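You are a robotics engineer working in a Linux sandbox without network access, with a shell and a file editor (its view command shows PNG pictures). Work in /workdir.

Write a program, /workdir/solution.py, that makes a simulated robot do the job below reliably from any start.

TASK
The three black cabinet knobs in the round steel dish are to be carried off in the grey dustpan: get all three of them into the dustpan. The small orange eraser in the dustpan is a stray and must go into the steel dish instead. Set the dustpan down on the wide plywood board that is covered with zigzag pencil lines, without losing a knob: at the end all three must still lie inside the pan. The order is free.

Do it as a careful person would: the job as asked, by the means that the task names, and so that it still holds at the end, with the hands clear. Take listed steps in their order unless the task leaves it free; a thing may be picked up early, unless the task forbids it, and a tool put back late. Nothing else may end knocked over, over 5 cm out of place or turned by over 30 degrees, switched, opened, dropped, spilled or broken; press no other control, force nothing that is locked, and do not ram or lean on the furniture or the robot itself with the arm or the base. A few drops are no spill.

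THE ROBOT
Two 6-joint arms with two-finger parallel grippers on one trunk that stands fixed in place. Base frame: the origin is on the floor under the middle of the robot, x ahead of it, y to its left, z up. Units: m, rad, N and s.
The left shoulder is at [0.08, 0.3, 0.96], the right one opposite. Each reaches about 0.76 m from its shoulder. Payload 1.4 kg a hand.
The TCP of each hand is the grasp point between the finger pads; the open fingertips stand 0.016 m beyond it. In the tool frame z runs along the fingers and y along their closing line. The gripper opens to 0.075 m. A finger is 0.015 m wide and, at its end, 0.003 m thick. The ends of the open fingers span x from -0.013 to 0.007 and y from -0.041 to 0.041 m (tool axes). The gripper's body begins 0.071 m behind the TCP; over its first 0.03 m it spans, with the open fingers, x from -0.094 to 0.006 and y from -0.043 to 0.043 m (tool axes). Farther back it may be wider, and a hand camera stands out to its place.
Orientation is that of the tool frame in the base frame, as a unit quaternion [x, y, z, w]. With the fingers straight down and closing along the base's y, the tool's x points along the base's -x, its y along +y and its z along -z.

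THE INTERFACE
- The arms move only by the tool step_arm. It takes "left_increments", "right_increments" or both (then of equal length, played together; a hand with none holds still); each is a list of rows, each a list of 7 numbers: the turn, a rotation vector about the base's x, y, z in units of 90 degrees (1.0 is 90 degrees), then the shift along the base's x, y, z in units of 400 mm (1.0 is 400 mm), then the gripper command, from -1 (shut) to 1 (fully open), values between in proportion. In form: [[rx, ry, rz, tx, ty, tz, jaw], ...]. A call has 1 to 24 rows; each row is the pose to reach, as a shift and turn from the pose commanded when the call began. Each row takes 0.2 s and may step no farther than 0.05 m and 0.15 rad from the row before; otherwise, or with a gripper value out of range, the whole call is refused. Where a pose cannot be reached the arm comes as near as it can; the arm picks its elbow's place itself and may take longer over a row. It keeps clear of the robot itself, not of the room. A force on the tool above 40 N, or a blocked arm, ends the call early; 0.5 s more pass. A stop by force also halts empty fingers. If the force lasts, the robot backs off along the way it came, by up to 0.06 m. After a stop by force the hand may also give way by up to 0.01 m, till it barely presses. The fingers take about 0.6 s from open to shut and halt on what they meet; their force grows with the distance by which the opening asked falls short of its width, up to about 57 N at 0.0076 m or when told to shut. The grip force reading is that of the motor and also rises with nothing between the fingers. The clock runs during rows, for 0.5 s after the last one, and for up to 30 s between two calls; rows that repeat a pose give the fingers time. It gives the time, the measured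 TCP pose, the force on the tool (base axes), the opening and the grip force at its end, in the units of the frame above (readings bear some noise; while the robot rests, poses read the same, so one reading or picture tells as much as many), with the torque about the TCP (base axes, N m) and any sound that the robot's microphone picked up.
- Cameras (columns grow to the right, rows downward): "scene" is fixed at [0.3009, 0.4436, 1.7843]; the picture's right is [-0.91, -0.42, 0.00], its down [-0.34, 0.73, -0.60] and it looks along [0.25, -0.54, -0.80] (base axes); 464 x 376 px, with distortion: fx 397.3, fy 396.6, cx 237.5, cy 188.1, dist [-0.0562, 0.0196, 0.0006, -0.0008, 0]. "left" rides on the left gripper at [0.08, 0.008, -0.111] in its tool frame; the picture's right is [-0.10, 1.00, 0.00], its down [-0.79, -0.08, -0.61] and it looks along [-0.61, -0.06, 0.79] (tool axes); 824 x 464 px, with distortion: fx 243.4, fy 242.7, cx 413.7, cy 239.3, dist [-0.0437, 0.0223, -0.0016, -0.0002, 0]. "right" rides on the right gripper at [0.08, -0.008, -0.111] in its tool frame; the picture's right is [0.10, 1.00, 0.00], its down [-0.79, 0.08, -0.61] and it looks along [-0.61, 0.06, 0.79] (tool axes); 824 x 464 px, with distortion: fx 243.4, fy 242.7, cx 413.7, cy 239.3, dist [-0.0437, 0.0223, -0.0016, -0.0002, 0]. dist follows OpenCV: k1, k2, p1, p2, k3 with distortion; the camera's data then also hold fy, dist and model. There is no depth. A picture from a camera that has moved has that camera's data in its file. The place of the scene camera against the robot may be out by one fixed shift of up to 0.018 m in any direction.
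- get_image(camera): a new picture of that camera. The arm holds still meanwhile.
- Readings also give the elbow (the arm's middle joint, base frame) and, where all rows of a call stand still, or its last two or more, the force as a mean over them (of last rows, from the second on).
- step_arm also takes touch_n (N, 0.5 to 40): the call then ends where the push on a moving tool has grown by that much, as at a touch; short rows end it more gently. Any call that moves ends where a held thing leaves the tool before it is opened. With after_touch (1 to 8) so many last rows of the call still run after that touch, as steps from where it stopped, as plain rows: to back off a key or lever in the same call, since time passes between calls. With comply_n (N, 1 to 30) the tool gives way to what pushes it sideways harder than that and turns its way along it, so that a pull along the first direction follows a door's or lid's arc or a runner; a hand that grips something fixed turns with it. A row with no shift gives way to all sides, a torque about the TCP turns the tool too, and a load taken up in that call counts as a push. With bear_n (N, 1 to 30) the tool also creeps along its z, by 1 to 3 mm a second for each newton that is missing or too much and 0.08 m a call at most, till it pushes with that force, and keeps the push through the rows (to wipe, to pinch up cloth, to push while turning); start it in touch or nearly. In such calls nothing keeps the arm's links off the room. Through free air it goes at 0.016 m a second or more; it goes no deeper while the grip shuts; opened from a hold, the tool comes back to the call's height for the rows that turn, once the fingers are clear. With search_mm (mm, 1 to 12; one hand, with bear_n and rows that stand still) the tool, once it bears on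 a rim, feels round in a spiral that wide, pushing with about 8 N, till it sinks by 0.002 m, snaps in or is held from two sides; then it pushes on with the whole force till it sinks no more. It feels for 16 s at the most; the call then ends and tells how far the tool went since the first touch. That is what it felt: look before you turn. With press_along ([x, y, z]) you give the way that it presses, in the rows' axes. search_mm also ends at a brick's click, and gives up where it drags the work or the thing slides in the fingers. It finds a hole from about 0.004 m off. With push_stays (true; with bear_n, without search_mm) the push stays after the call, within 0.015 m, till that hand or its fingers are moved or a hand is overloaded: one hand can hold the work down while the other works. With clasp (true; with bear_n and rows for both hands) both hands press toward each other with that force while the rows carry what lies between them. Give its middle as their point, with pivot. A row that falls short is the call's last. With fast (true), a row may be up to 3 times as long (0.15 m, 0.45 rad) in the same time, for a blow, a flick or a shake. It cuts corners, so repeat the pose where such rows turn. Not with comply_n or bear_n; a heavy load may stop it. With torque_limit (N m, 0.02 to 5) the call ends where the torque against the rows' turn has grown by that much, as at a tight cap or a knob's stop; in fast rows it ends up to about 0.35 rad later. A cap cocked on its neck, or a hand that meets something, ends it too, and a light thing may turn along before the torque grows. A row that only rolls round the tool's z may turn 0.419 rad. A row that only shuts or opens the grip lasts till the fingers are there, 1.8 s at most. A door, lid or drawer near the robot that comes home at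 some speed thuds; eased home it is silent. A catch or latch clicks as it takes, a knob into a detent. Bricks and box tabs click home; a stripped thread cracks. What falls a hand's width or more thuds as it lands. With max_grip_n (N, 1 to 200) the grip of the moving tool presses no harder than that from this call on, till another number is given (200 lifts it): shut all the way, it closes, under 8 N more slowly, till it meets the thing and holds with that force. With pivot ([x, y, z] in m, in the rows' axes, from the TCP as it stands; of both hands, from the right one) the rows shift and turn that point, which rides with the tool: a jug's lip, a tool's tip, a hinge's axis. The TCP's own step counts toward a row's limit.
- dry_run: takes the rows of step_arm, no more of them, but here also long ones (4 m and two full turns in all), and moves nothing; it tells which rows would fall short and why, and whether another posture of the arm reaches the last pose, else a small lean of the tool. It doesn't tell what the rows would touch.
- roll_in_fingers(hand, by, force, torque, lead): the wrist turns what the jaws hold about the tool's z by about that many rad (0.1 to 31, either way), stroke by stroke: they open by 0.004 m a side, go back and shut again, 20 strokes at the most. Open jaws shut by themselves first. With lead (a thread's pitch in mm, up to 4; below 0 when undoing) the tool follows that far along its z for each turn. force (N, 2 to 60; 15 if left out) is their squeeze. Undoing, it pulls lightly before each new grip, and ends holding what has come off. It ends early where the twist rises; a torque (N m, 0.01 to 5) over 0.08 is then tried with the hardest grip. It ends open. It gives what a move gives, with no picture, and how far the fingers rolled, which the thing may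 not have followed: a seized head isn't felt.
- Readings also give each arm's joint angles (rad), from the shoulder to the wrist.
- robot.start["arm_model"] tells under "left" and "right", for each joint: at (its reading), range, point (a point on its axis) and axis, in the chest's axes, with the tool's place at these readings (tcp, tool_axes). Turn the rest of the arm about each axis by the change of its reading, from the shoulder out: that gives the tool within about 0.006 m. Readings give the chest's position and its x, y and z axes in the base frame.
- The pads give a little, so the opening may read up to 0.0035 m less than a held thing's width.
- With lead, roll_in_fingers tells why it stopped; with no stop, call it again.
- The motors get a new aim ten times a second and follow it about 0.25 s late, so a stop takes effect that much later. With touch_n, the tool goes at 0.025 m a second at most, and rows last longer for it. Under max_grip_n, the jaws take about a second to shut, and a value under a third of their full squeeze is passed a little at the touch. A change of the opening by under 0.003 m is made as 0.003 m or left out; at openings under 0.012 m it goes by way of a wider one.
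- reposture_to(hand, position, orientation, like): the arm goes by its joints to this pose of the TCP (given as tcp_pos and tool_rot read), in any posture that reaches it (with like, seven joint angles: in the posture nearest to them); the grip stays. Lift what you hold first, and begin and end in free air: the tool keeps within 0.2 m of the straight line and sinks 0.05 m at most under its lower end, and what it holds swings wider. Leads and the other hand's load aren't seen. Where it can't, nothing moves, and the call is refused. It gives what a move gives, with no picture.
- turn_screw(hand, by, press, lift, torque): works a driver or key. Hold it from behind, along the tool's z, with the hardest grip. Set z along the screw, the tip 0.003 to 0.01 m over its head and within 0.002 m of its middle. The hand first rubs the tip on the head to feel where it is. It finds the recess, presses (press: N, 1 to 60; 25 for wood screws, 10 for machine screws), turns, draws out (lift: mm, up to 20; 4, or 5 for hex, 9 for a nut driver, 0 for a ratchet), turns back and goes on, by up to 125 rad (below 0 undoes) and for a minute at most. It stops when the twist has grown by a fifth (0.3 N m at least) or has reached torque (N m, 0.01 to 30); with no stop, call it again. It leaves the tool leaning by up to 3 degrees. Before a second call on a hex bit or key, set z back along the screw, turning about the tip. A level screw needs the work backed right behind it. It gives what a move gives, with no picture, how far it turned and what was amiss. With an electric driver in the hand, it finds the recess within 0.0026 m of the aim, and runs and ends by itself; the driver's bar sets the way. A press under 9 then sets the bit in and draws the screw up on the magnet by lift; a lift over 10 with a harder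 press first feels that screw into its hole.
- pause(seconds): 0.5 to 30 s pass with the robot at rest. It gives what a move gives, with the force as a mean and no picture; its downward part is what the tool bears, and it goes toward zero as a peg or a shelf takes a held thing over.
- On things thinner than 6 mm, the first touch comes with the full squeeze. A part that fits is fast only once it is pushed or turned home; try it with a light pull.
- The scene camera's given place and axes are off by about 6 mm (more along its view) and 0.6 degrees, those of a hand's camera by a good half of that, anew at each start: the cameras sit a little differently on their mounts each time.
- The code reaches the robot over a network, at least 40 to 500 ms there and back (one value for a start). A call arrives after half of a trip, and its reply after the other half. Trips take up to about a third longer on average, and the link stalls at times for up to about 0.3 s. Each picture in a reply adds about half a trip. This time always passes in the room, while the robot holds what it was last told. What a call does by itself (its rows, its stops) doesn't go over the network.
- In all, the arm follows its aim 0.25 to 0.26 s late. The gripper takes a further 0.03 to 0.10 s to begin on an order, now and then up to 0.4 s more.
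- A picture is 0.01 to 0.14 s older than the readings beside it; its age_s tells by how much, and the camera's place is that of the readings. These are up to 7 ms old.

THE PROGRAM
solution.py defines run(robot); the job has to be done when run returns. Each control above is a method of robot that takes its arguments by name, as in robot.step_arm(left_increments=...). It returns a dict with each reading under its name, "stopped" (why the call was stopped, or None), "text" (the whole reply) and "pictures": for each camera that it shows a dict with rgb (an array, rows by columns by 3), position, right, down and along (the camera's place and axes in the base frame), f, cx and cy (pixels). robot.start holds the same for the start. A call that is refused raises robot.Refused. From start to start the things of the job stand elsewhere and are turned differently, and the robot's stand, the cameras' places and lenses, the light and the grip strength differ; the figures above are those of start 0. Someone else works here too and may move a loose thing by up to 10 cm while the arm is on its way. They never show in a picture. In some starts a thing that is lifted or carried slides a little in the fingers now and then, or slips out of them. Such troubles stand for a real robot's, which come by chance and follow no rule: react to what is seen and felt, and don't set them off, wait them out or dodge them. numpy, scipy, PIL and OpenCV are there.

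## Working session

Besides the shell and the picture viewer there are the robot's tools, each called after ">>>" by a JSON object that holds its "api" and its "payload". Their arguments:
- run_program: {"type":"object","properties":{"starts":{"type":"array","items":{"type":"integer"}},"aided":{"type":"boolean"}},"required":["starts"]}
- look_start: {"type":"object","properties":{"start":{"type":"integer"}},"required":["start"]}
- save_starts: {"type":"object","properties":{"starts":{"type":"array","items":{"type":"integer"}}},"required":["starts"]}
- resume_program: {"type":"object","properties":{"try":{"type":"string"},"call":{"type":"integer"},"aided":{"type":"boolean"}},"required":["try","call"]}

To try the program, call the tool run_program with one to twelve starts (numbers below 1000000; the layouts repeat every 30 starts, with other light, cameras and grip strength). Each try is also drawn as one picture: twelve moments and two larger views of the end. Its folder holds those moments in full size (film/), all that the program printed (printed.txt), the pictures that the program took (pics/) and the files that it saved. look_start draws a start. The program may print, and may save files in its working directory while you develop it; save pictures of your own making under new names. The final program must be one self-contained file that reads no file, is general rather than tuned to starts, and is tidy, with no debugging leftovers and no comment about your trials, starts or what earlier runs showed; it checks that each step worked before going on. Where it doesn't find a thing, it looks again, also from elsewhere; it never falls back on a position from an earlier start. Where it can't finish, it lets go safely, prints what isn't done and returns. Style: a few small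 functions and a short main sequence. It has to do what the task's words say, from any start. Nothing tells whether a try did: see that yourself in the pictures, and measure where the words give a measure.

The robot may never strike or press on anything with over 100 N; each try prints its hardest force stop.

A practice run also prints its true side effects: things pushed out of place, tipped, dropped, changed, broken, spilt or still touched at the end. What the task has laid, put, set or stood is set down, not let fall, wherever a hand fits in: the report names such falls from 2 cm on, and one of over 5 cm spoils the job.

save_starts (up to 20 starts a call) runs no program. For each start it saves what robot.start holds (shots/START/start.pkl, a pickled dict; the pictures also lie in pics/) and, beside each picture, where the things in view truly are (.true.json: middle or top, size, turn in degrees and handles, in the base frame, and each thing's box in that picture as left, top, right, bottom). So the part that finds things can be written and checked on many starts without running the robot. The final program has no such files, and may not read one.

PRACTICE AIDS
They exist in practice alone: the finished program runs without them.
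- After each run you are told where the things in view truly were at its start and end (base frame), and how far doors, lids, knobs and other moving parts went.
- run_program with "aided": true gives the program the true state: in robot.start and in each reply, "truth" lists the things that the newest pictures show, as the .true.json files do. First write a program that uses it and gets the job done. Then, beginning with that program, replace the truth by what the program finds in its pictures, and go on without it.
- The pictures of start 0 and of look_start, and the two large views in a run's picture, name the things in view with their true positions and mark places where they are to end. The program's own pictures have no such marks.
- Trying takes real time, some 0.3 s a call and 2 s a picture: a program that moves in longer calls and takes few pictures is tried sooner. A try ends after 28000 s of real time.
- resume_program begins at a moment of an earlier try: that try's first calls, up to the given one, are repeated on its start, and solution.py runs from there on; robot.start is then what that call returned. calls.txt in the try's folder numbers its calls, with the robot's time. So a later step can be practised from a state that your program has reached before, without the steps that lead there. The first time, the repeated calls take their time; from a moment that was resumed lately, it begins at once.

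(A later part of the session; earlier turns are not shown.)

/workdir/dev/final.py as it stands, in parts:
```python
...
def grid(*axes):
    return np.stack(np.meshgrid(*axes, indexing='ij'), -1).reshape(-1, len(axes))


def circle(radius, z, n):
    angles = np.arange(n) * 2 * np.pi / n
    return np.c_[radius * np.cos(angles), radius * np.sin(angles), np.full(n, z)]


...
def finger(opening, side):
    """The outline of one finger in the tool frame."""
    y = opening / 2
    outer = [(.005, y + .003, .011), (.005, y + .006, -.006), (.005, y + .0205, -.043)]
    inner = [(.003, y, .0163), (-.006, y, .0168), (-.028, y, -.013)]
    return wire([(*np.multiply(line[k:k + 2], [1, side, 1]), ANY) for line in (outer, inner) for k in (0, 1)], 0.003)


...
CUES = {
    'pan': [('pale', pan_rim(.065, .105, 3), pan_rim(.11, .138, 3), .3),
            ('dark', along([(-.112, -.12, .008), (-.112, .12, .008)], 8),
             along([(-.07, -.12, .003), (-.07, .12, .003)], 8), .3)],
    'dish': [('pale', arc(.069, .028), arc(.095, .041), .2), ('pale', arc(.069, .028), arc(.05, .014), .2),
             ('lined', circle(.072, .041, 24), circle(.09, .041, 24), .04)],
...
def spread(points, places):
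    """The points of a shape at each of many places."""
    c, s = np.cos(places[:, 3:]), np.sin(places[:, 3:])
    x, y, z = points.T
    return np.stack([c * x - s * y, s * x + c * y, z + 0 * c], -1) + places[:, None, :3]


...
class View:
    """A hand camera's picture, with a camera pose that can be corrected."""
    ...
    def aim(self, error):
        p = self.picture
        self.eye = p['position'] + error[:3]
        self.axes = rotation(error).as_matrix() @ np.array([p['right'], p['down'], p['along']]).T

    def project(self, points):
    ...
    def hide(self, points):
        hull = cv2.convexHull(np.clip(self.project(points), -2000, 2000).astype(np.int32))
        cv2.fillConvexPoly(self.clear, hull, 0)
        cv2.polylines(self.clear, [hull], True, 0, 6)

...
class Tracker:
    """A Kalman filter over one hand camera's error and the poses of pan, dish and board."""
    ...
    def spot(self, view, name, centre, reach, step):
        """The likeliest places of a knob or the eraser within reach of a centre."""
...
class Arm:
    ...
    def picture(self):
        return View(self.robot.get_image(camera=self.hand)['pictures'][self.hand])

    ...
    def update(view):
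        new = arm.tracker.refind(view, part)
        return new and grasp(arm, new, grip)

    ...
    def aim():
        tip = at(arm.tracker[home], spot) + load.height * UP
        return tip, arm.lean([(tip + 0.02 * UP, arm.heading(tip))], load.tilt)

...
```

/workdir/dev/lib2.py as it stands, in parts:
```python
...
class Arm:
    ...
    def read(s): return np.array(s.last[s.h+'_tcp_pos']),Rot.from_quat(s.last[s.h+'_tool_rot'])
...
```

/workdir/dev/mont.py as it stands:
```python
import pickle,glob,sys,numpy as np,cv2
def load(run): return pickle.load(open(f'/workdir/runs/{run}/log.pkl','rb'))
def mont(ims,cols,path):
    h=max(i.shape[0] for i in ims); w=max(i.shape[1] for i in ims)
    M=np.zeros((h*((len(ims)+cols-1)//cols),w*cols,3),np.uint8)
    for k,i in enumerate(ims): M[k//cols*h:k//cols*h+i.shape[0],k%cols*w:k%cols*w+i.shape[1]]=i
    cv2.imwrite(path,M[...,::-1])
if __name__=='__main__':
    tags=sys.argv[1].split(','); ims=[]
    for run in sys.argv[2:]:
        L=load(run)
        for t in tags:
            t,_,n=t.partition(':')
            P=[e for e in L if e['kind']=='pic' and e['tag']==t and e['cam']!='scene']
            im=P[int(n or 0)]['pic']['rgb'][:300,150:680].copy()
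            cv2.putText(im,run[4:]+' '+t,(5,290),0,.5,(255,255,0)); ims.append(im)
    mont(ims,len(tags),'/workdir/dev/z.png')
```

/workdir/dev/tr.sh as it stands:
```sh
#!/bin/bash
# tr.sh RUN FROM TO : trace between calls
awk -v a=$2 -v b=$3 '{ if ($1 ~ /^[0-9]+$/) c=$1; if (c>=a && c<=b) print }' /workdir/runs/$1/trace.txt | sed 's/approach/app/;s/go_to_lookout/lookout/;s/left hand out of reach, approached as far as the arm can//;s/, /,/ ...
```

```bash
cd /workdir; cat > dev/lg.py <<'EOF'
# helpers for runs made with wrap.py
import pickle,glob,sys,json,numpy as np,cv2
sys.path.insert(0,'/workdir/dev')
from scipy.spatial.transform import Rotation as Rot
from mont import mont
NAMES={'dustpan':'pan','steel parts dish':'dish','penciled shelf panel':'board','cabinet knob':'knob','eraser':'eraser'}
def entries(run):
    L=pickle.load(open(f'/workdir/runs/{run}/log2.pkl','rb'))
    files=[f for f in sorted(glob.glob(f'/workdir/runs/{run}/pics/*.png')) if not f.split('/')[-1].startswith('000')]
    T={}
    assert len(files)==len(L),(len(files),len(L))
    for e,f in zip(L,files):
        e['file']=f; cur={}
        for t in e['truth'] or []:
            if t['name'] in NAMES and 'centre' in t: cur.setdefault(NAMES[t['name']],[]).append(t)
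        T.update(cur); e['T']=dict(T); e['cur']=cur; e['run']=run
    return L
def rgb(e): return cv2.imread(e['file'])[...,::-1].copy()
def view(M,e,after=True):
    p=dict(e['pic'],rgb=rgb(e)); v=M.View(p); h=e['hand']; r=e['reply']
    tcp=np.array(r[h+'_tcp_pos']); read=Rot.from_quat(r[h+'_tool_rot'])
    for side in (1,-1): v.hide(tcp+read.apply(M.finger(r[h+'_grip_width'],side)[:,0]+e['shift']))
    if e['load'] and e['load']!='pan': v.hide(tcp+read.apply(M.TIP+e['shift']+M.grid([-.026,.026],[-.018,.018],[-.02,.024])))
    t=M.Tracker(); t.__dict__.update(pickle.loads(e['before']))
    if after and 'after' in e: t.state=e['after'].copy(); v.aim(t.state[0])
    return v,t
def get(run,call): return [e for e in entries(run) if e['call']==call][0]
def crop(M,v,centre,pts=(),half=60,Z=3):
    u,w=v.project(np.array([centre]))[0].round().astype(int); im=cv2.copyMakeBorder(v.picture['rgb'],300,300,300,300,0)[w+300-half:w+300+half,u+300-half:u+300+half]
    im=cv2.resize(im,None,fx=Z,fy=Z,interpolation=cv2.INTER_CUBIC)
    for P,col in pts:
        for p in v.project(P): cv2.circle(im,tuple(((p-[u-half,w-half]+.5)*Z-.5).round().astype(int).tolist()),1,col,-1)
    return im
EOF
cat > dev/t20.py <<'EOF'
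from lg import *
import final as M
ims=[]
for run,call,pl in [('008_start3',72,(.595,.322)),('008_start3',74,(.595,.322)),('008_start3',72,(.647,.287)),('008_start5',88,(.586,.263)),('008_start5',90,(.586,.263)),('008_start5',92,(.586,.263))]:
    e=get(run,call); v,t=view(M,e)
    p=t.spot(v,'knob',pl,.016,.001)[0]; print(run,call,p)
    c=M.CUES['knob'][0]
    ims.append(crop(M,v,p.place[:3],[(M.spread(c[1],p.place[None])[0],(0,255,0)),(M.spread(c[2],p.place[None])[0],(255,0,0))]))
mont(ims,3,'/workdir/dev/z.png')
EOF
cd dev; python t20.py
```

```text
008_start3 72 Part(name='knob', place=array([0.59491244, 0.32166303, 0.9140109 , 0.28776431]), score=np.float32(0.9660282))
008_start3 74 Part(name='knob', place=array([ 0.60590513,  0.3136743 ,  0.91401109, -0.55564885]), score=np.float32(0.56821483))
008_start3 72 Part(name='knob', place=array([0.64740209, 0.28687914, 0.9140109 , 0.14005472]), score=np.float32(0.6666667))
008_start5 88 Part(name='knob', place=array([0.58564075, 0.2624456 , 0.91401884, 0.09408213]), score=np.float32(0.6657983))
008_start5 90 Part(name='knob', place=array([0.58337309, 0.2623059 , 0.91401962, 0.43224894]), score=np.float32(0.602784))
008_start5 92 Part(name='knob', place=array([0.58395245, 0.26202268, 0.9140216 , 0.43970824]), score=np.float32(0.4950769))
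```

View /workdir/dev/z.png

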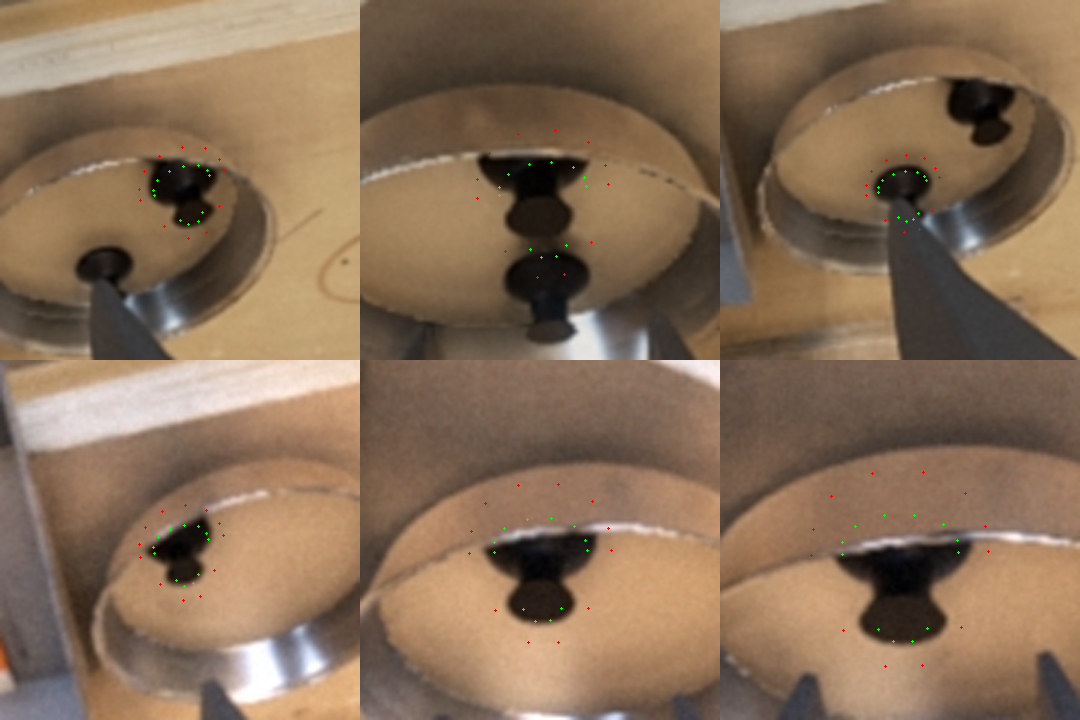

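```bash
cd /workdir; for s in 11 15 16 17 12; do echo == $s; grep -n -B1 -A8 "held thing left" runs/008_start$s/trace.txt | grep -E "TRUE|held thing" | cut -c1-200 | sed 's/, /,/g'; done; echo; dev/tr.sh 008_start15 17 24 150 | grep -v FIND
```

```text
== 11
26:18 23s l pick/rise d [0,0,52] at [545,216,970] [-44,29] F [2,-1,0] Tx -0.03 w 0.0075 q4 1.01 stopped in row 3 (left hand): the held thing left the tool; the commanded pose is now the measure
29-      TRUE knob [537,214,926] y0 t0
== 15
29:20 25s l pick/grip d [0,0,0] at [549,167,920] [27,29] F [0,-1,0] Tx -0.05 w 0.0143 q4 1.14 stopped in row 1 (left hand): the held thing left the tool; the commanded pose is now the measured 
30:21 27s l pick/rise d [0,0,52] at [549,165,975] [26,29] F [2,-1,1] Tx 0.02 w 0.0 q4 0.87 stopped in row 3 (left hand): the held thing left the tool; the commanded pose is now the measured one
33-      TRUE knob [532,160,926] y6 t0
139:93 120s l pick/rise d [-1,0,49] at [592,191,973] [-12,30] F [1,0,1] Tx -0.01 w 0.0084 q4 0.85 stopped in row 3 (left hand): the held thing left the tool; the commanded pose is now the measu
142-      TRUE knob [588,198,926] y-3 t0
== 16
29:21 30s l put/approach/travel d [-7,-169,-3] at [546,31,976] [-21,37] F [1,0,1] Tx -0.03 w 0.0 q4 1.01 stopped in row 9 (left hand): the held thing left the tool; the commanded pose is now th
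32-      TRUE knob [514,50,917] y-152 t108
== 17
30:21 23s l put/approach/travel d [15,-206,0] at [542,160,962] [-34,31] F [-3,0,-1] Tx 0.0 w 0.0 q4 1.05 stopped in row 6 (left hand): the held thing left the tool; the commanded pose is now th
34-      TRUE knob [561,202,932] y-61 t61; knob [540,216,926] y0 t0
== 12
202-      TRUE knob [553,-19,967] y6 t2; knob [601,-10,967] y-71 t2; knob [540,-69,965] y-31 t2; pan [596,-23,983] y176 t2
203:149 177s r carry_pan/travel d [-3,-60,0] at [577,-173,1005] [3,43] F [1,1,0] Tx -0.01 w 0.0 q4 1.24 stopped in row 5 (right hand): the held thing left the tool; the commanded pose is now th
207-      TRUE knob [561,-45,926] y1 t4; knob [606,-37,926] y-75 t4; knob [542,-96,930] y-35 t4; pan [602,-52,943] y172 t4

17 21s l pick/lower d [0,-1,-4] at [547,167,923] [28,29] F [1,0,1] Tx 0.05 w 0.0441 q4 1.11  
18 22s l pick/lower d [0,0,-4] at [547,167,920] [28,29] F [0,-1,2] Tx 0.05 w 0.0441 q4 1.13  
      LOWERED [1,0,-1]
20 25s l pick/grip d [0,0,0] at [549,167,920] [27,29] F [0,-1,0] Tx -0.05 w 0.0143 q4 1.14 stopped in row 1 (left hand): the held thing left the tool;
21 27s l pick/rise d [0,0,52] at [549,165,975] [26,29] F [2,-1,1] Tx 0.02 w 0.0 q4 0.87 stopped in row 3 (left hand): the held thing left the tool; th
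22 29s l survey/lookout d [-110,57,115] at [440,219,1085] [-7,24] F [2,-1,0] Tx 0.02 w 0.0749 q4 1.00  
23    LOOK [{'D': (0.94,48),'P': (0.91,173)}] err [2,0,-1] [-2,37,0] dish [565,186,900] y7 t0 pan [553,-20,900] y-1 t0 2.5s
      TRUE knob [532,160,926] y6 t0
      GRIP knob [531,160,914] [0.9   0.    0.044] others [('k',[541,214]),('e',[586,50]),('k',[590,187])]
24 34s l pick/app/travel d [76,-76,-103] at [510,149,990] [34,29] F [-5,3,-4] Tx -0.06 w 0.043 q4 0.91  
```

```bash
cd /workdir; dev/tr.sh 008_start17 19 60 160 | grep -v "lookout d"
```

```text
19 20s l pick/grip d [0,0,0] at [539,259,920] [-38,29] F [3,-1,3] Tx 0.02 w 0.0296 q4 1.22  
20 21s l pick/rise d [0,0,52] at [536,259,970] [-39,28] F [-10,1,-4] Tx -0.01 w 0.0296 q4 0.98  
21 23s l put/app/travel d [15,-206,0] at [542,160,962] [-34,31] F [-3,0,-1] Tx 0.0 w 0.0 q4 1.05 stopped in row 6 (left hand): the held thing left the tool; the
22 24s l survey/lookout/rise d [0,0,10] at [542,160,972] [-34,31] F [-5,1,-3] Tx -0.02 w 0.0 q4 1.01  
24    LOOK [{'D': (0.85,48),'P': (0.91,171)}] err [0,-1,-9] [-11,-14,-11] dish [562,237,900] y-3 t0 pan [565,30,900] y1 t0 1.6s
      TRUE knob [561,202,932] y-61 t61; knob [540,216,926] y0 t0
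      FIND knob [588,239,914] 0.94 -> ([588,238,914],-1,0.96)
      FIND knob [544,212,914] 0.85 -> ([544,212,914],-8,0.85)
      FIND knob [562,201,914] 0.46 -> None
      FIND eraser [592,98,903] 0.95 -> ([593,100,903],-5,0.99)
26    LOOK [{'D': (0.95,48),'P': (0.92,168)}] err [1,1,-10] [-9,-14,-13] dish [562,235,900] y-5 t0 pan [563,28,900] y1 t0 1.6s
      FIND knob [587,235,914] 0.99 -> ([587,236,914],12,0.99)
      FIND knob [540,211,914] 0.83 -> ([540,210,914],8,0.85)
      FIND knob [453,-118,900] 0.52 -> None
      FIND eraser [592,97,903] 1.00 -> ([592,98,903],-1,1.0)
28    LOOK [{'D': (0.87,46),'P': (0.92,156)}] err [0,-1,-9] [-8,-18,-18] dish [563,234,900] y-5 t0 pan [562,27,900] y0 t0 1.9s
      FIND knob [587,235,914] 0.99 -> ([587,235,914],-29,0.99)
      FIND knob [536,212,914] 0.72 -> ([536,213,914],-39,0.77)
      FIND knob [561,195,914] 0.57 -> ([561,195,914],-39,0.58)
      FIND eraser [591,101,903] 0.90 -> ([590,99,903],-25,0.98)
      GRIP knob [540,210,914] [-0.45   0.003  0.044] others [('e',[592,98]),('k',[587,235]),('k',[561,195])]
29 34s l pick/app/travel d [65,-99,-88] at [522,230,988] [-35,29] F [-2,0,1] Tx 0.04 w 0.0462 q4 1.06  
30    LOOK [{'D': (0.94,45),'P': (0.87,133)}] err [2,-1,-9] [-7,-24,-18] dish [562,234,900] y-7 t0 pan [562,27,900] y0 t0 1.5s
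      FIND knob [540,210,914] 0.85 -> ([537,211,914],-42,0.72)
31 35s l pick/app d [9,-15,-34] at [533,216,952] [-37,28] F [-11,2,-4] Tx -0.05 w 0.0432 q4 1.09  
32    LOOK [{'D': (0.91,40),'P': (0.86,114)}] err [3,0,-8] [-6,-24,-19] dish [561,234,900] y-7 t0 pan [563,27,900] y0 t0 1.7s
      FIND knob [540,210,914] 0.85 -> ([538,209,914],-43,0.71)
33 36s l pick/lower d [6,-5,-21] at [541,211,937] [-37,29] F [1,0,3] Tx 0.02 w 0.0432 q4 1.15  
34 37s l pick/lower d [-1,0,-10] at [540,210,923] [-37,29] F [5,0,3] Tx 0.01 w 0.0432 q4 1.20  
35 38s l pick/lower d [0,1,-4] at [541,210,922] [-36,29] F [0,1,2] Tx -0.06 w 0.0432 q4 1.20  
      LOWERED [1,-1,1]
37 40s l pick/grip d [0,0,0] at [541,210,922] [-36,29] F [0,0,2] Tx -0.02 w 0.0296 q4 1.21  
38 41s l pick/rise d [0,0,50] at [538,210,966] [-37,28] F [-12,4,-5] Tx -0.04 w 0.0296 q4 1.00  
39 41s l pick/rise d [3,0,6] at [542,211,971] [-36,29] F [-12,0,-5] Tx -0.03 w 0.0296 q4 0.97  
40 44s l put/app/travel d [8,-161,2] at [550,49,975] [-27,38] F [8,-3,2] Tx 0.03 w 0.0296 q4 0.89  
41    LOOK [{'D': (0.89,16),'P': (0.92,127)}] err [3,2,-9] [2,-25,-16] dish [561,234,900] y-7 t0 pan [563,27,900] y0 t0 1.6s
      TRUE knob [577,198,926] y-145 t108; knob [551,57,978] y10 t8
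42 45s l put/app d [17,-13,-28] at [566,42,945] [-26,38] F [-5,4,-2] Tx 0.09 w 0.0296 q4 0.87  
43    LOOK [{'P': (0.86,115)}] err [2,2,-8] [4,-26,-16] dish? [561,234,900] y-7 t0 pan [563,27,900] y0 t0 1.6s
      TRUE knob [566,47,950] y10 t9
44 46s l put/lower d [7,-5,-22] at [575,35,929] [-27,39] F [0,1,1] Tx 0.06 w 0.0296 q4 0.90  
45 47s l put/lower d [-2,2,-12] at [571,36,914] [-28,38] F [-2,1,0] Tx 0.03 w 0.0296 q4 0.93  
46 48s l put/lower d [1,0,-4] at [574,34,912] [-28,38] F [9,-4,4] Tx 0.05 w 0.0296 q4 0.94  
47 49s l put/lower d [-1,3,-4] at [574,34,912] [-28,39] F [9,-4,4] Tx 0.02 w 0.0296 q4 0.97  
48 50s l put/lower d [-2,3,-4] at [575,35,911] [-28,39] F [-7,3,1] Tx -0.06 w 0.0296 q4 0.98  
49 51s l put/lower d [-2,1,-4] at [575,35,911] [-27,39] F [0,1,2] Tx -0.06 w 0.0296 q4 0.99  
      LOWERED [2,-2,0]
      TRUE knob [576,38,916] y10 t2
51 52s l put/release/grip d [0,0,0] at [573,36,910] [-27,38] F [3,-2,4] Tx 0.05 w 0.0444 q4 0.97  
52 53s l survey/lookout/rise d [0,0,62] at [568,41,949] [-26,38] F [-5,3,-3] Tx -0.05 w 0.0444 q4 0.82  
53 54s l survey/lookout/rise d [5,-4,22] at [573,38,968] [-27,41] F [-3,1,-4] Tx -0.04 w 0.0444 q4 0.79  
55    LOOK [{'D': (0.88,48),'P': (0.91,175)}] err [1,-1,-10] [-10,-14,-19] dish [562,234,900] y-7 t0 pan [562,26,900] y0 t0 2.3s
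      TRUE knob [575,38,916] y10 t0
      FIND knob [578,32,903] 1.00 -> ([577,33,903],-39,1.0)
      FIND knob [587,233,914] 0.98 -> ([587,234,914],-1,0.99)
      FIND knob [578,194,914] 0.77 -> ([577,193,914],-10,0.8)
      FIND eraser [592,94,903] 0.96 -> ([591,96,903],-2,0.99)
      GRIP knob [577,193,914] [-1.05   0.     0.044] others [('k',[577,33]),('e',[591,96]),('k',[587,234])]
56 61s l pick/app/travel d [136,2,-108] at [564,218,997] [-69,44] F [-4,-1,0] Tx 0.06 w 0.0444 q4 0.33  [': row 12 (row 12: joint 4 at its end (1 is at the shou
57    LOOK [{'D': (0.85,37),'P': (0.81,173)}] err [-12,3,-2] [-11,-58,-8] dish [563,234,900] y-7 t0 pan [561,25,900] y0 t0 3.0s
      FIND knob [577,193,914] 0.80 -> None
59    LOOK [{'D': (0.89,48),'P': (0.9,173)}] err [-2,-1,-3] [-4,-12,-15] dish [563,233,900] y-7 t0 pan [560,26,900] y0 t0 2.6s
      FIND knob [576,33,903] 0.98 -> ([576,33,903],-41,1.0)
      FIND knob [589,236,914] 0.98 -> ([590,236,914],-2,0.98)
      FIND knob [578,194,914] 0.81 -> ([578,194,914],-11,0.82)
      FIND eraser [592,97,903] 0.97 -> ([591,97,903],1,0.99)
      GRIP knob [590,236,914] [-0.15   0.003  0.044] others [('k',[576,33]),('e',[591,97]),('k',[578,194])]
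60 68s l pick/app/travel d [121,29,-84] at [562,244,992] [-15,31] F [-11,-1,-5] Tx 0.03 w 0.0444 q4 0.89  
```

```bash
cd /workdir; dev/tr.sh 008_start15 186 252 165 | grep -v "FIND" | sed 's/knob \[[^;]*; //g'
```

```text
186 235s r carry_pan/lower d [0,1,-4] at [652,-533,947] [-17,50] F [-8,2,-5] Tx -0.27 w 0.0028 q4 0.96  
187 236s r carry_pan/lower d [1,0,-4] at [653,-532,947] [-17,50] F [4,-2,0] Tx -0.2 w 0.0028 q4 0.96  
188 237s r carry_pan/lower d [0,0,-4] at [653,-532,947] [-18,50] F [4,-3,0] Tx -0.12 w 0.0028 q4 0.96  
189 238s r carry_pan/lower d [0,0,-4] at [655,-533,947] [-18,51] F [7,-4,2] Tx -0.07 w 0.0028 q4 0.97  
190 239s r carry_pan/lower d [-2,0,-4] at [655,-533,947] [-18,51] F [-1,-2,-1] Tx -0.11 w 0.0028 q4 0.97  
191 240s r carry_pan/lower d [-1,0,-4] at [654,-533,946] [-18,50] F [-13,5,-6] Tx -0.29 w 0.0028 q4 0.97  
192 241s r carry_pan/lower d [-1,0,-4] at [655,-533,946] [-18,51] F [0,-1,1] Tx -0.22 w 0.0028 q4 0.97  
      LOWERED [2,0,0]
      TRUE pan [704,-425,950] y162 t0
194 243s r carry_pan/release/grip d [0,0,0] at [657,-531,949] [-17,51] F [-4,2,-1] Tx -0.04 w 0.0336 q4 0.96  
195 244s r survey/lookout/rise d [0,0,41] at [660,-530,1003] [-16,54] F [-5,2,-2] Tx -0.06 w 0.0336 q4 0.78  
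196 248s r survey/lookout d [-210,327,95] at [439,-200,1085] [9,24] F [-5,-2,-4] Tx 0.03 w 0.0749 q4 0.93  
197    LOOK [{'B': (0.67,26),'P': (0.78,174)},{'P': (0.76,174)}] err [-4,2,-4] [-20,27,4] board? [690,-411,900] y181 t0 pan? [670,-411,918] y-17 t0 3.4s
      TRUE knob [640,-360,935] y-41 t0
      SEARCH pan True board? [690,-411,900] y181 t0 pan [678,-409,891] y-16 t1
198 251s r survey/lookout d [2,0,0] at [439,-200,1089] [7,23] F [2,0,3] Tx -0.01 w 0.0749 q4 0.91  
199    LOOK [{'B': (0.67,39),'P': (0.84,177)},{'P': (0.85,177)}] err [-5,4,0] [-32,26,9] board? [690,-411,900] y181 t0 pan [678,-410,891] y-16 t1 3.6s
      SEARCH board True board [673,-401,900] y162 t0 pan [678,-413,894] y-16 t2
200 258s r take_pan/app/travel d [189,-325,-116] at [638,-525,985] [-17,51] F [2,-2,0] Tx -0.03 w 0.0339 q4 0.97  
201    LOOK [{'P': (0.86,115)}] err [-1,-1,-22] [-20,29,14] board? [673,-401,900] y162 t0 pan [679,-414,893] y-16 t2 1.7s
202 260s r take_pan/app d [14,-5,-4] at [656,-534,953] [-17,52] F [-13,6,-3] Tx -0.02 w 0.0339 q4 0.93  
203    LOOK [{'P': (0.89,106)}] err [1,-3,-27] [-18,21,19] board? [674,-398,900] y163 t0 pan [680,-411,893] y-16 t2 1.3s
204 262s r take_pan/lower d [6,3,-19] at [665,-531,936] [-16,52] F [-1,1,1] Tx 0.03 w 0.0339 q4 0.93  
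205 262s r take_pan/lower d [0,-1,-10] at [666,-531,928] [-16,52] F [5,-2,2] Tx 0.06 w 0.0339 q4 0.95  
206 264s r take_pan/lower d [-1,0,-4] at [665,-532,923] [-17,52] F [-6,2,-1] Tx 0.03 w 0.0339 q4 0.97  
207 264s r take_pan/lower d [0,1,-4] at [664,-532,918] [-17,51] F [6,-3,3] Tx 0.08 w 0.0339 q4 0.99  
      LOWERED [-1,0,-4]
209 266s r take_pan/grip d [0,0,0] at [663,-532,917] [-17,51] F [-5,3,0] Tx -0.08 w 0.0028 q4 0.99  
210 268s r carry_pan/rise d [0,0,51] at [654,-534,940] [-17,46] F [-14,6,-8] Tx -0.5 w 0.0028 q4 0.65  
211 270s r carry_pan/rise d [8,1,25] at [663,-534,951] [-15,48] F [-7,4,-6] Tx -0.55 w 0.0028 q4 0.60  
212 271s r carry_pan/rise d [0,1,15] at [664,-533,962] [-15,49] F [12,-5,0] Tx -0.45 w 0.0028 q4 0.61  
213 272s r carry_pan/rise d [-1,1,5] at [663,-532,965] [-15,50] F [17,-8,1] Tx -0.41 w 0.0028 q4 0.64  
214    LOOK [] err [1,-3,-27] [-18,21,19] board? [674,-398,900] y163 t0 pan? [680,-411,944] y-16 t0 1.7s
      TRUE pan [707,-422,998] y162 t2
215 274s r carry_pan/travel d [-4,2,2] at [659,-530,968] [-15,50] F [6,-1,-2] Tx -0.41 w 0.0028 q4 0.67  
216    LOOK [] err [1,-3,-27] [-18,21,19] board? [674,-398,900] y163 t0 pan? [676,-409,944] y-16 t0 1.4s
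      TRUE pan [703,-420,1001] y162 t2
217 275s r carry_pan/travel d [-5,2,0] at [655,-529,969] [-15,50] F [10,-4,0] Tx -0.42 w 0.0028 q4 0.75  
218    LOOK [] err [1,-3,-27] [-18,21,19] board? [674,-398,900] y163 t0 pan? [671,-407,944] y-16 t0 1.4s
      TRUE pan [699,-418,1003] y162 t2
219 276s r carry_pan/travel d [-5,3,0] at [650,-526,971] [-15,50] F [15,-7,1] Tx -0.38 w 0.0028 q4 0.82  
220    LOOK [] err [1,-3,-27] [-18,21,19] board? [674,-398,900] y163 t0 pan? [667,-405,944] y-16 t0 1.4s
      TRUE pan [694,-416,1004] y162 t2
221 278s r carry_pan/travel d [-5,2,0] at [644,-524,970] [-16,50] F [9,-4,-1] Tx -0.39 w 0.0028 q4 0.88  
222    LOOK [] err [1,-3,-27] [-18,21,19] board? [674,-398,900] y163 t0 pan? [662,-403,944] y-16 t0 1.6s
      TRUE pan [688,-416,1003] y162 t2
223 279s r carry_pan/travel d [-3,2,0] at [641,-522,971] [-16,50] F [15,-7,1] Tx -0.39 w 0.0028 q4 0.92  
224    LOOK [] err [1,-3,-27] [-18,21,19] board? [674,-398,900] y163 t0 pan? [658,-401,944] y-17 t0 1.5s
      TRUE pan [684,-414,1004] y162 t2
225 281s r carry_pan/travel d [-5,2,0] at [635,-520,972] [-15,50] F [9,-5,0] Tx -0.43 w 0.0028 q4 0.98  
226    LOOK [] err [1,-3,-27] [-18,21,19] board? [674,-398,900] y163 t0 pan? [654,-398,944] y-17 t0 1.4s
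      TRUE pan [680,-412,1005] y161 t2
227 282s r carry_pan/lower d [1,0,-20] at [635,-520,958] [-17,50] F [6,-3,-2] Tx -0.35 w 0.0028 q4 1.03  
228 283s r carry_pan/lower d [1,0,-11] at [635,-519,950] [-17,49] F [4,-3,-1] Tx -0.39 w 0.0028 q4 1.06  
229 284s r carry_pan/lower d [1,0,-6] at [636,-519,950] [-17,50] F [4,-2,-2] Tx -0.35 w 0.0028 q4 1.06  
230 285s r carry_pan/lower d [0,0,-5] at [635,-520,947] [-17,49] F [2,-1,-2] Tx -0.39 w 0.0028 q4 1.07  
231 286s r carry_pan/lower d [1,0,-4] at [636,-519,945] [-18,49] F [0,0,-1] Tx -0.4 w 0.0028 q4 1.07  
232 287s r carry_pan/lower d [0,-1,-4] at [636,-519,937] [-17,48] F [-8,3,-6] Tx -0.46 w 0.0028 q4 1.07  
233 288s r carry_pan/lower d [0,0,-4] at [636,-519,928] [-17,49] F [9,-4,0] Tx -0.41 w 0.0028 q4 1.11  
234 289s r carry_pan/lower d [-1,0,-4] at [636,-519,923] [-17,49] F [6,-4,-1] Tx -0.41 w 0.0028 q4 1.13  
235 290s r carry_pan/lower d [-1,0,-4] at [640,-521,919] [-17,50] F [9,-3,-2] Tx -0.33 w 0.0028 q4 1.16  
236 291s r carry_pan/lower d [-4,1,-4] at [639,-520,919] [-17,50] F [8,-3,-2] Tx -0.31 w 0.0028 q4 1.18  
237 292s r carry_pan/lower d [-3,1,-4] at [638,-520,919] [-17,50] F [4,-2,-3] Tx -0.38 w 0.0028 q4 1.18  
238 293s r carry_pan/lower d [-2,0,-4] at [638,-519,919] [-17,50] F [6,-3,-1] Tx -0.27 w 0.0028 q4 1.18  
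239 294s r carry_pan/lower d [-2,-1,-4] at [635,-519,919] [-17,49] F [3,-1,-2] Tx -0.32 w 0.0028 q4 1.17  
240 295s r carry_pan/lower d [0,-1,-4] at [635,-520,919] [-17,49] F [2,0,-2] Tx -0.25 w 0.0028 q4 1.17  
241 296s r carry_pan/lower d [1,0,-4] at [636,-519,918] [-17,49] F [5,-2,0] Tx -0.18 w 0.0028 q4 1.17  
      LOWERED [0,0,-22]
      TRUE pan [680,-409,951] y161 t2
243 298s r carry_pan/release/grip d [0,0,0] at [636,-519,918] [-17,49] F [4,-1,0] Tx -0.02 w 0.0336 q4 1.17  
244 299s r survey/lookout/rise d [0,0,54] at [638,-519,985] [-17,51] F [4,-2,1] Tx -0.08 w 0.0336 q4 0.94  
245 302s r survey/lookout d [-188,316,113] at [448,-212,1083] [8,25] F [-4,-1,-4] Tx 0.04 w 0.0749 q4 0.75  ['right hand out of reach,apped as far as the arm can: ro
246    LOOK [{'B': (0.86,19),'P': (0.86,172)}] err [-8,-1,-14] [-49,3,10] board [666,-398,900] y163 t0 pan [658,-400,899] y-17 t4 2.6s
      TRUE pan [679,-409,950] y161 t0
247 305s r survey/lookout d [-1,16,-7] at [441,-202,1090] [7,25] F [1,-1,1] Tx -0.03 w 0.0749 q4 0.75  
248    LOOK [{'B': (0.86,54),'P': (0.83,177)}] err [-1,-5,-10] [-51,13,15] board [658,-393,900] y163 t0 pan [661,-401,896] y-16 t3 2.6s
249 310s r take_pan/app/travel d [166,-308,-115] at [617,-512,987] [-16,47] F [4,-1,3] Tx 0.01 w 0.0343 q4 0.98  
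250    LOOK [{'P': (0.93,111)}] err [3,-7,-28] [-30,0,28] board? [657,-393,900] y163 t0 pan [661,-401,895] y-16 t3 1.6s
251 312s r take_pan/app d [16,-8,-13] at [637,-521,963] [-17,51] F [-8,3,-2] Tx -0.02 w 0.0343 q4 0.99  
252    LOOK [{'P': (0.91,106)}] err [4,-9,-30] [-27,-3,27] board? [657,-393,900] y163 t0 pan [661,-400,895] y-16 t3 1.3s
```

```bash
cd /workdir; cp dev/final.py dev/final_v1.py
cat > dev/t21.py <<'EOF'
from lg import *
import final as M
ims=[]
for run,calls in [('008_start17',[24,28,30,55,57,59]),('008_start16',[24]),('008_start9',[26,28])]:
    L=entries(run)
    for e in L:
        if e['call'] not in calls: continue
        v,t=view(M,e); ks=e['T']['knob']; k=max(ks,key=lambda k:(k['tilt'],-k['centre'][2])); ims.append(crop(M,v,np.array(k['centre'])+[.003,-.003,0],half=45,Z=3))
        print(e['call'],k)
L=entries('008_start4')
for e in L[2:5]:
    v,t=view(M,e); ims.append(crop(M,v,np.r_[t['dish'][:2],.92],half=68,Z=2))
mont(ims,4,'/workdir/dev/z.png')
EOF
cd dev; python t21.py | cut -c1-260
```

```text
24 {'name': 'cabinet knob', 'centre': [0.561, 0.202, 0.932], 'size': [0.031, 0.031, 0.025], 'yaw': -61.0, 'tilt': 61, 'foot_top_z': [0.908, 0.955]}
28 {'name': 'cabinet knob', 'centre': [0.561, 0.202, 0.932], 'size': [0.031, 0.031, 0.025], 'yaw': -61.0, 'tilt': 61, 'foot_top_z': [0.908, 0.955]}
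30 {'name': 'cabinet knob', 'centre': [0.561, 0.202, 0.932], 'size': [0.031, 0.031, 0.025], 'yaw': -61.0, 'tilt': 61, 'foot_top_z': [0.908, 0.955]}
55 {'name': 'cabinet knob', 'centre': [0.577, 0.198, 0.926], 'size': [0.031, 0.031, 0.025], 'yaw': -145.0, 'tilt': 108, 'foot_top_z': [0.903, 0.95]}
57 {'name': 'cabinet knob', 'centre': [0.577, 0.198, 0.926], 'size': [0.031, 0.031, 0.025], 'yaw': -145.0, 'tilt': 108, 'foot_top_z': [0.903, 0.95]}
59 {'name': 'cabinet knob', 'centre': [0.577, 0.198, 0.926], 'size': [0.031, 0.031, 0.025], 'yaw': -145.0, 'tilt': 108, 'foot_top_z': [0.903, 0.95]}
26 {'name': 'cabinet knob', 'centre': [0.513, 0.17, 0.912], 'size': [0.031, 0.031, 0.025], 'yaw': -26.0, 'tilt': 0, 'foot_top_z': [0.9, 0.925]}
28 {'name': 'cabinet knob', 'centre': [0.513, 0.17, 0.912], 'size': [0.031, 0.031, 0.025], 'yaw': -26.0, 'tilt': 0, 'foot_top_z': [0.9, 0.925]}
```

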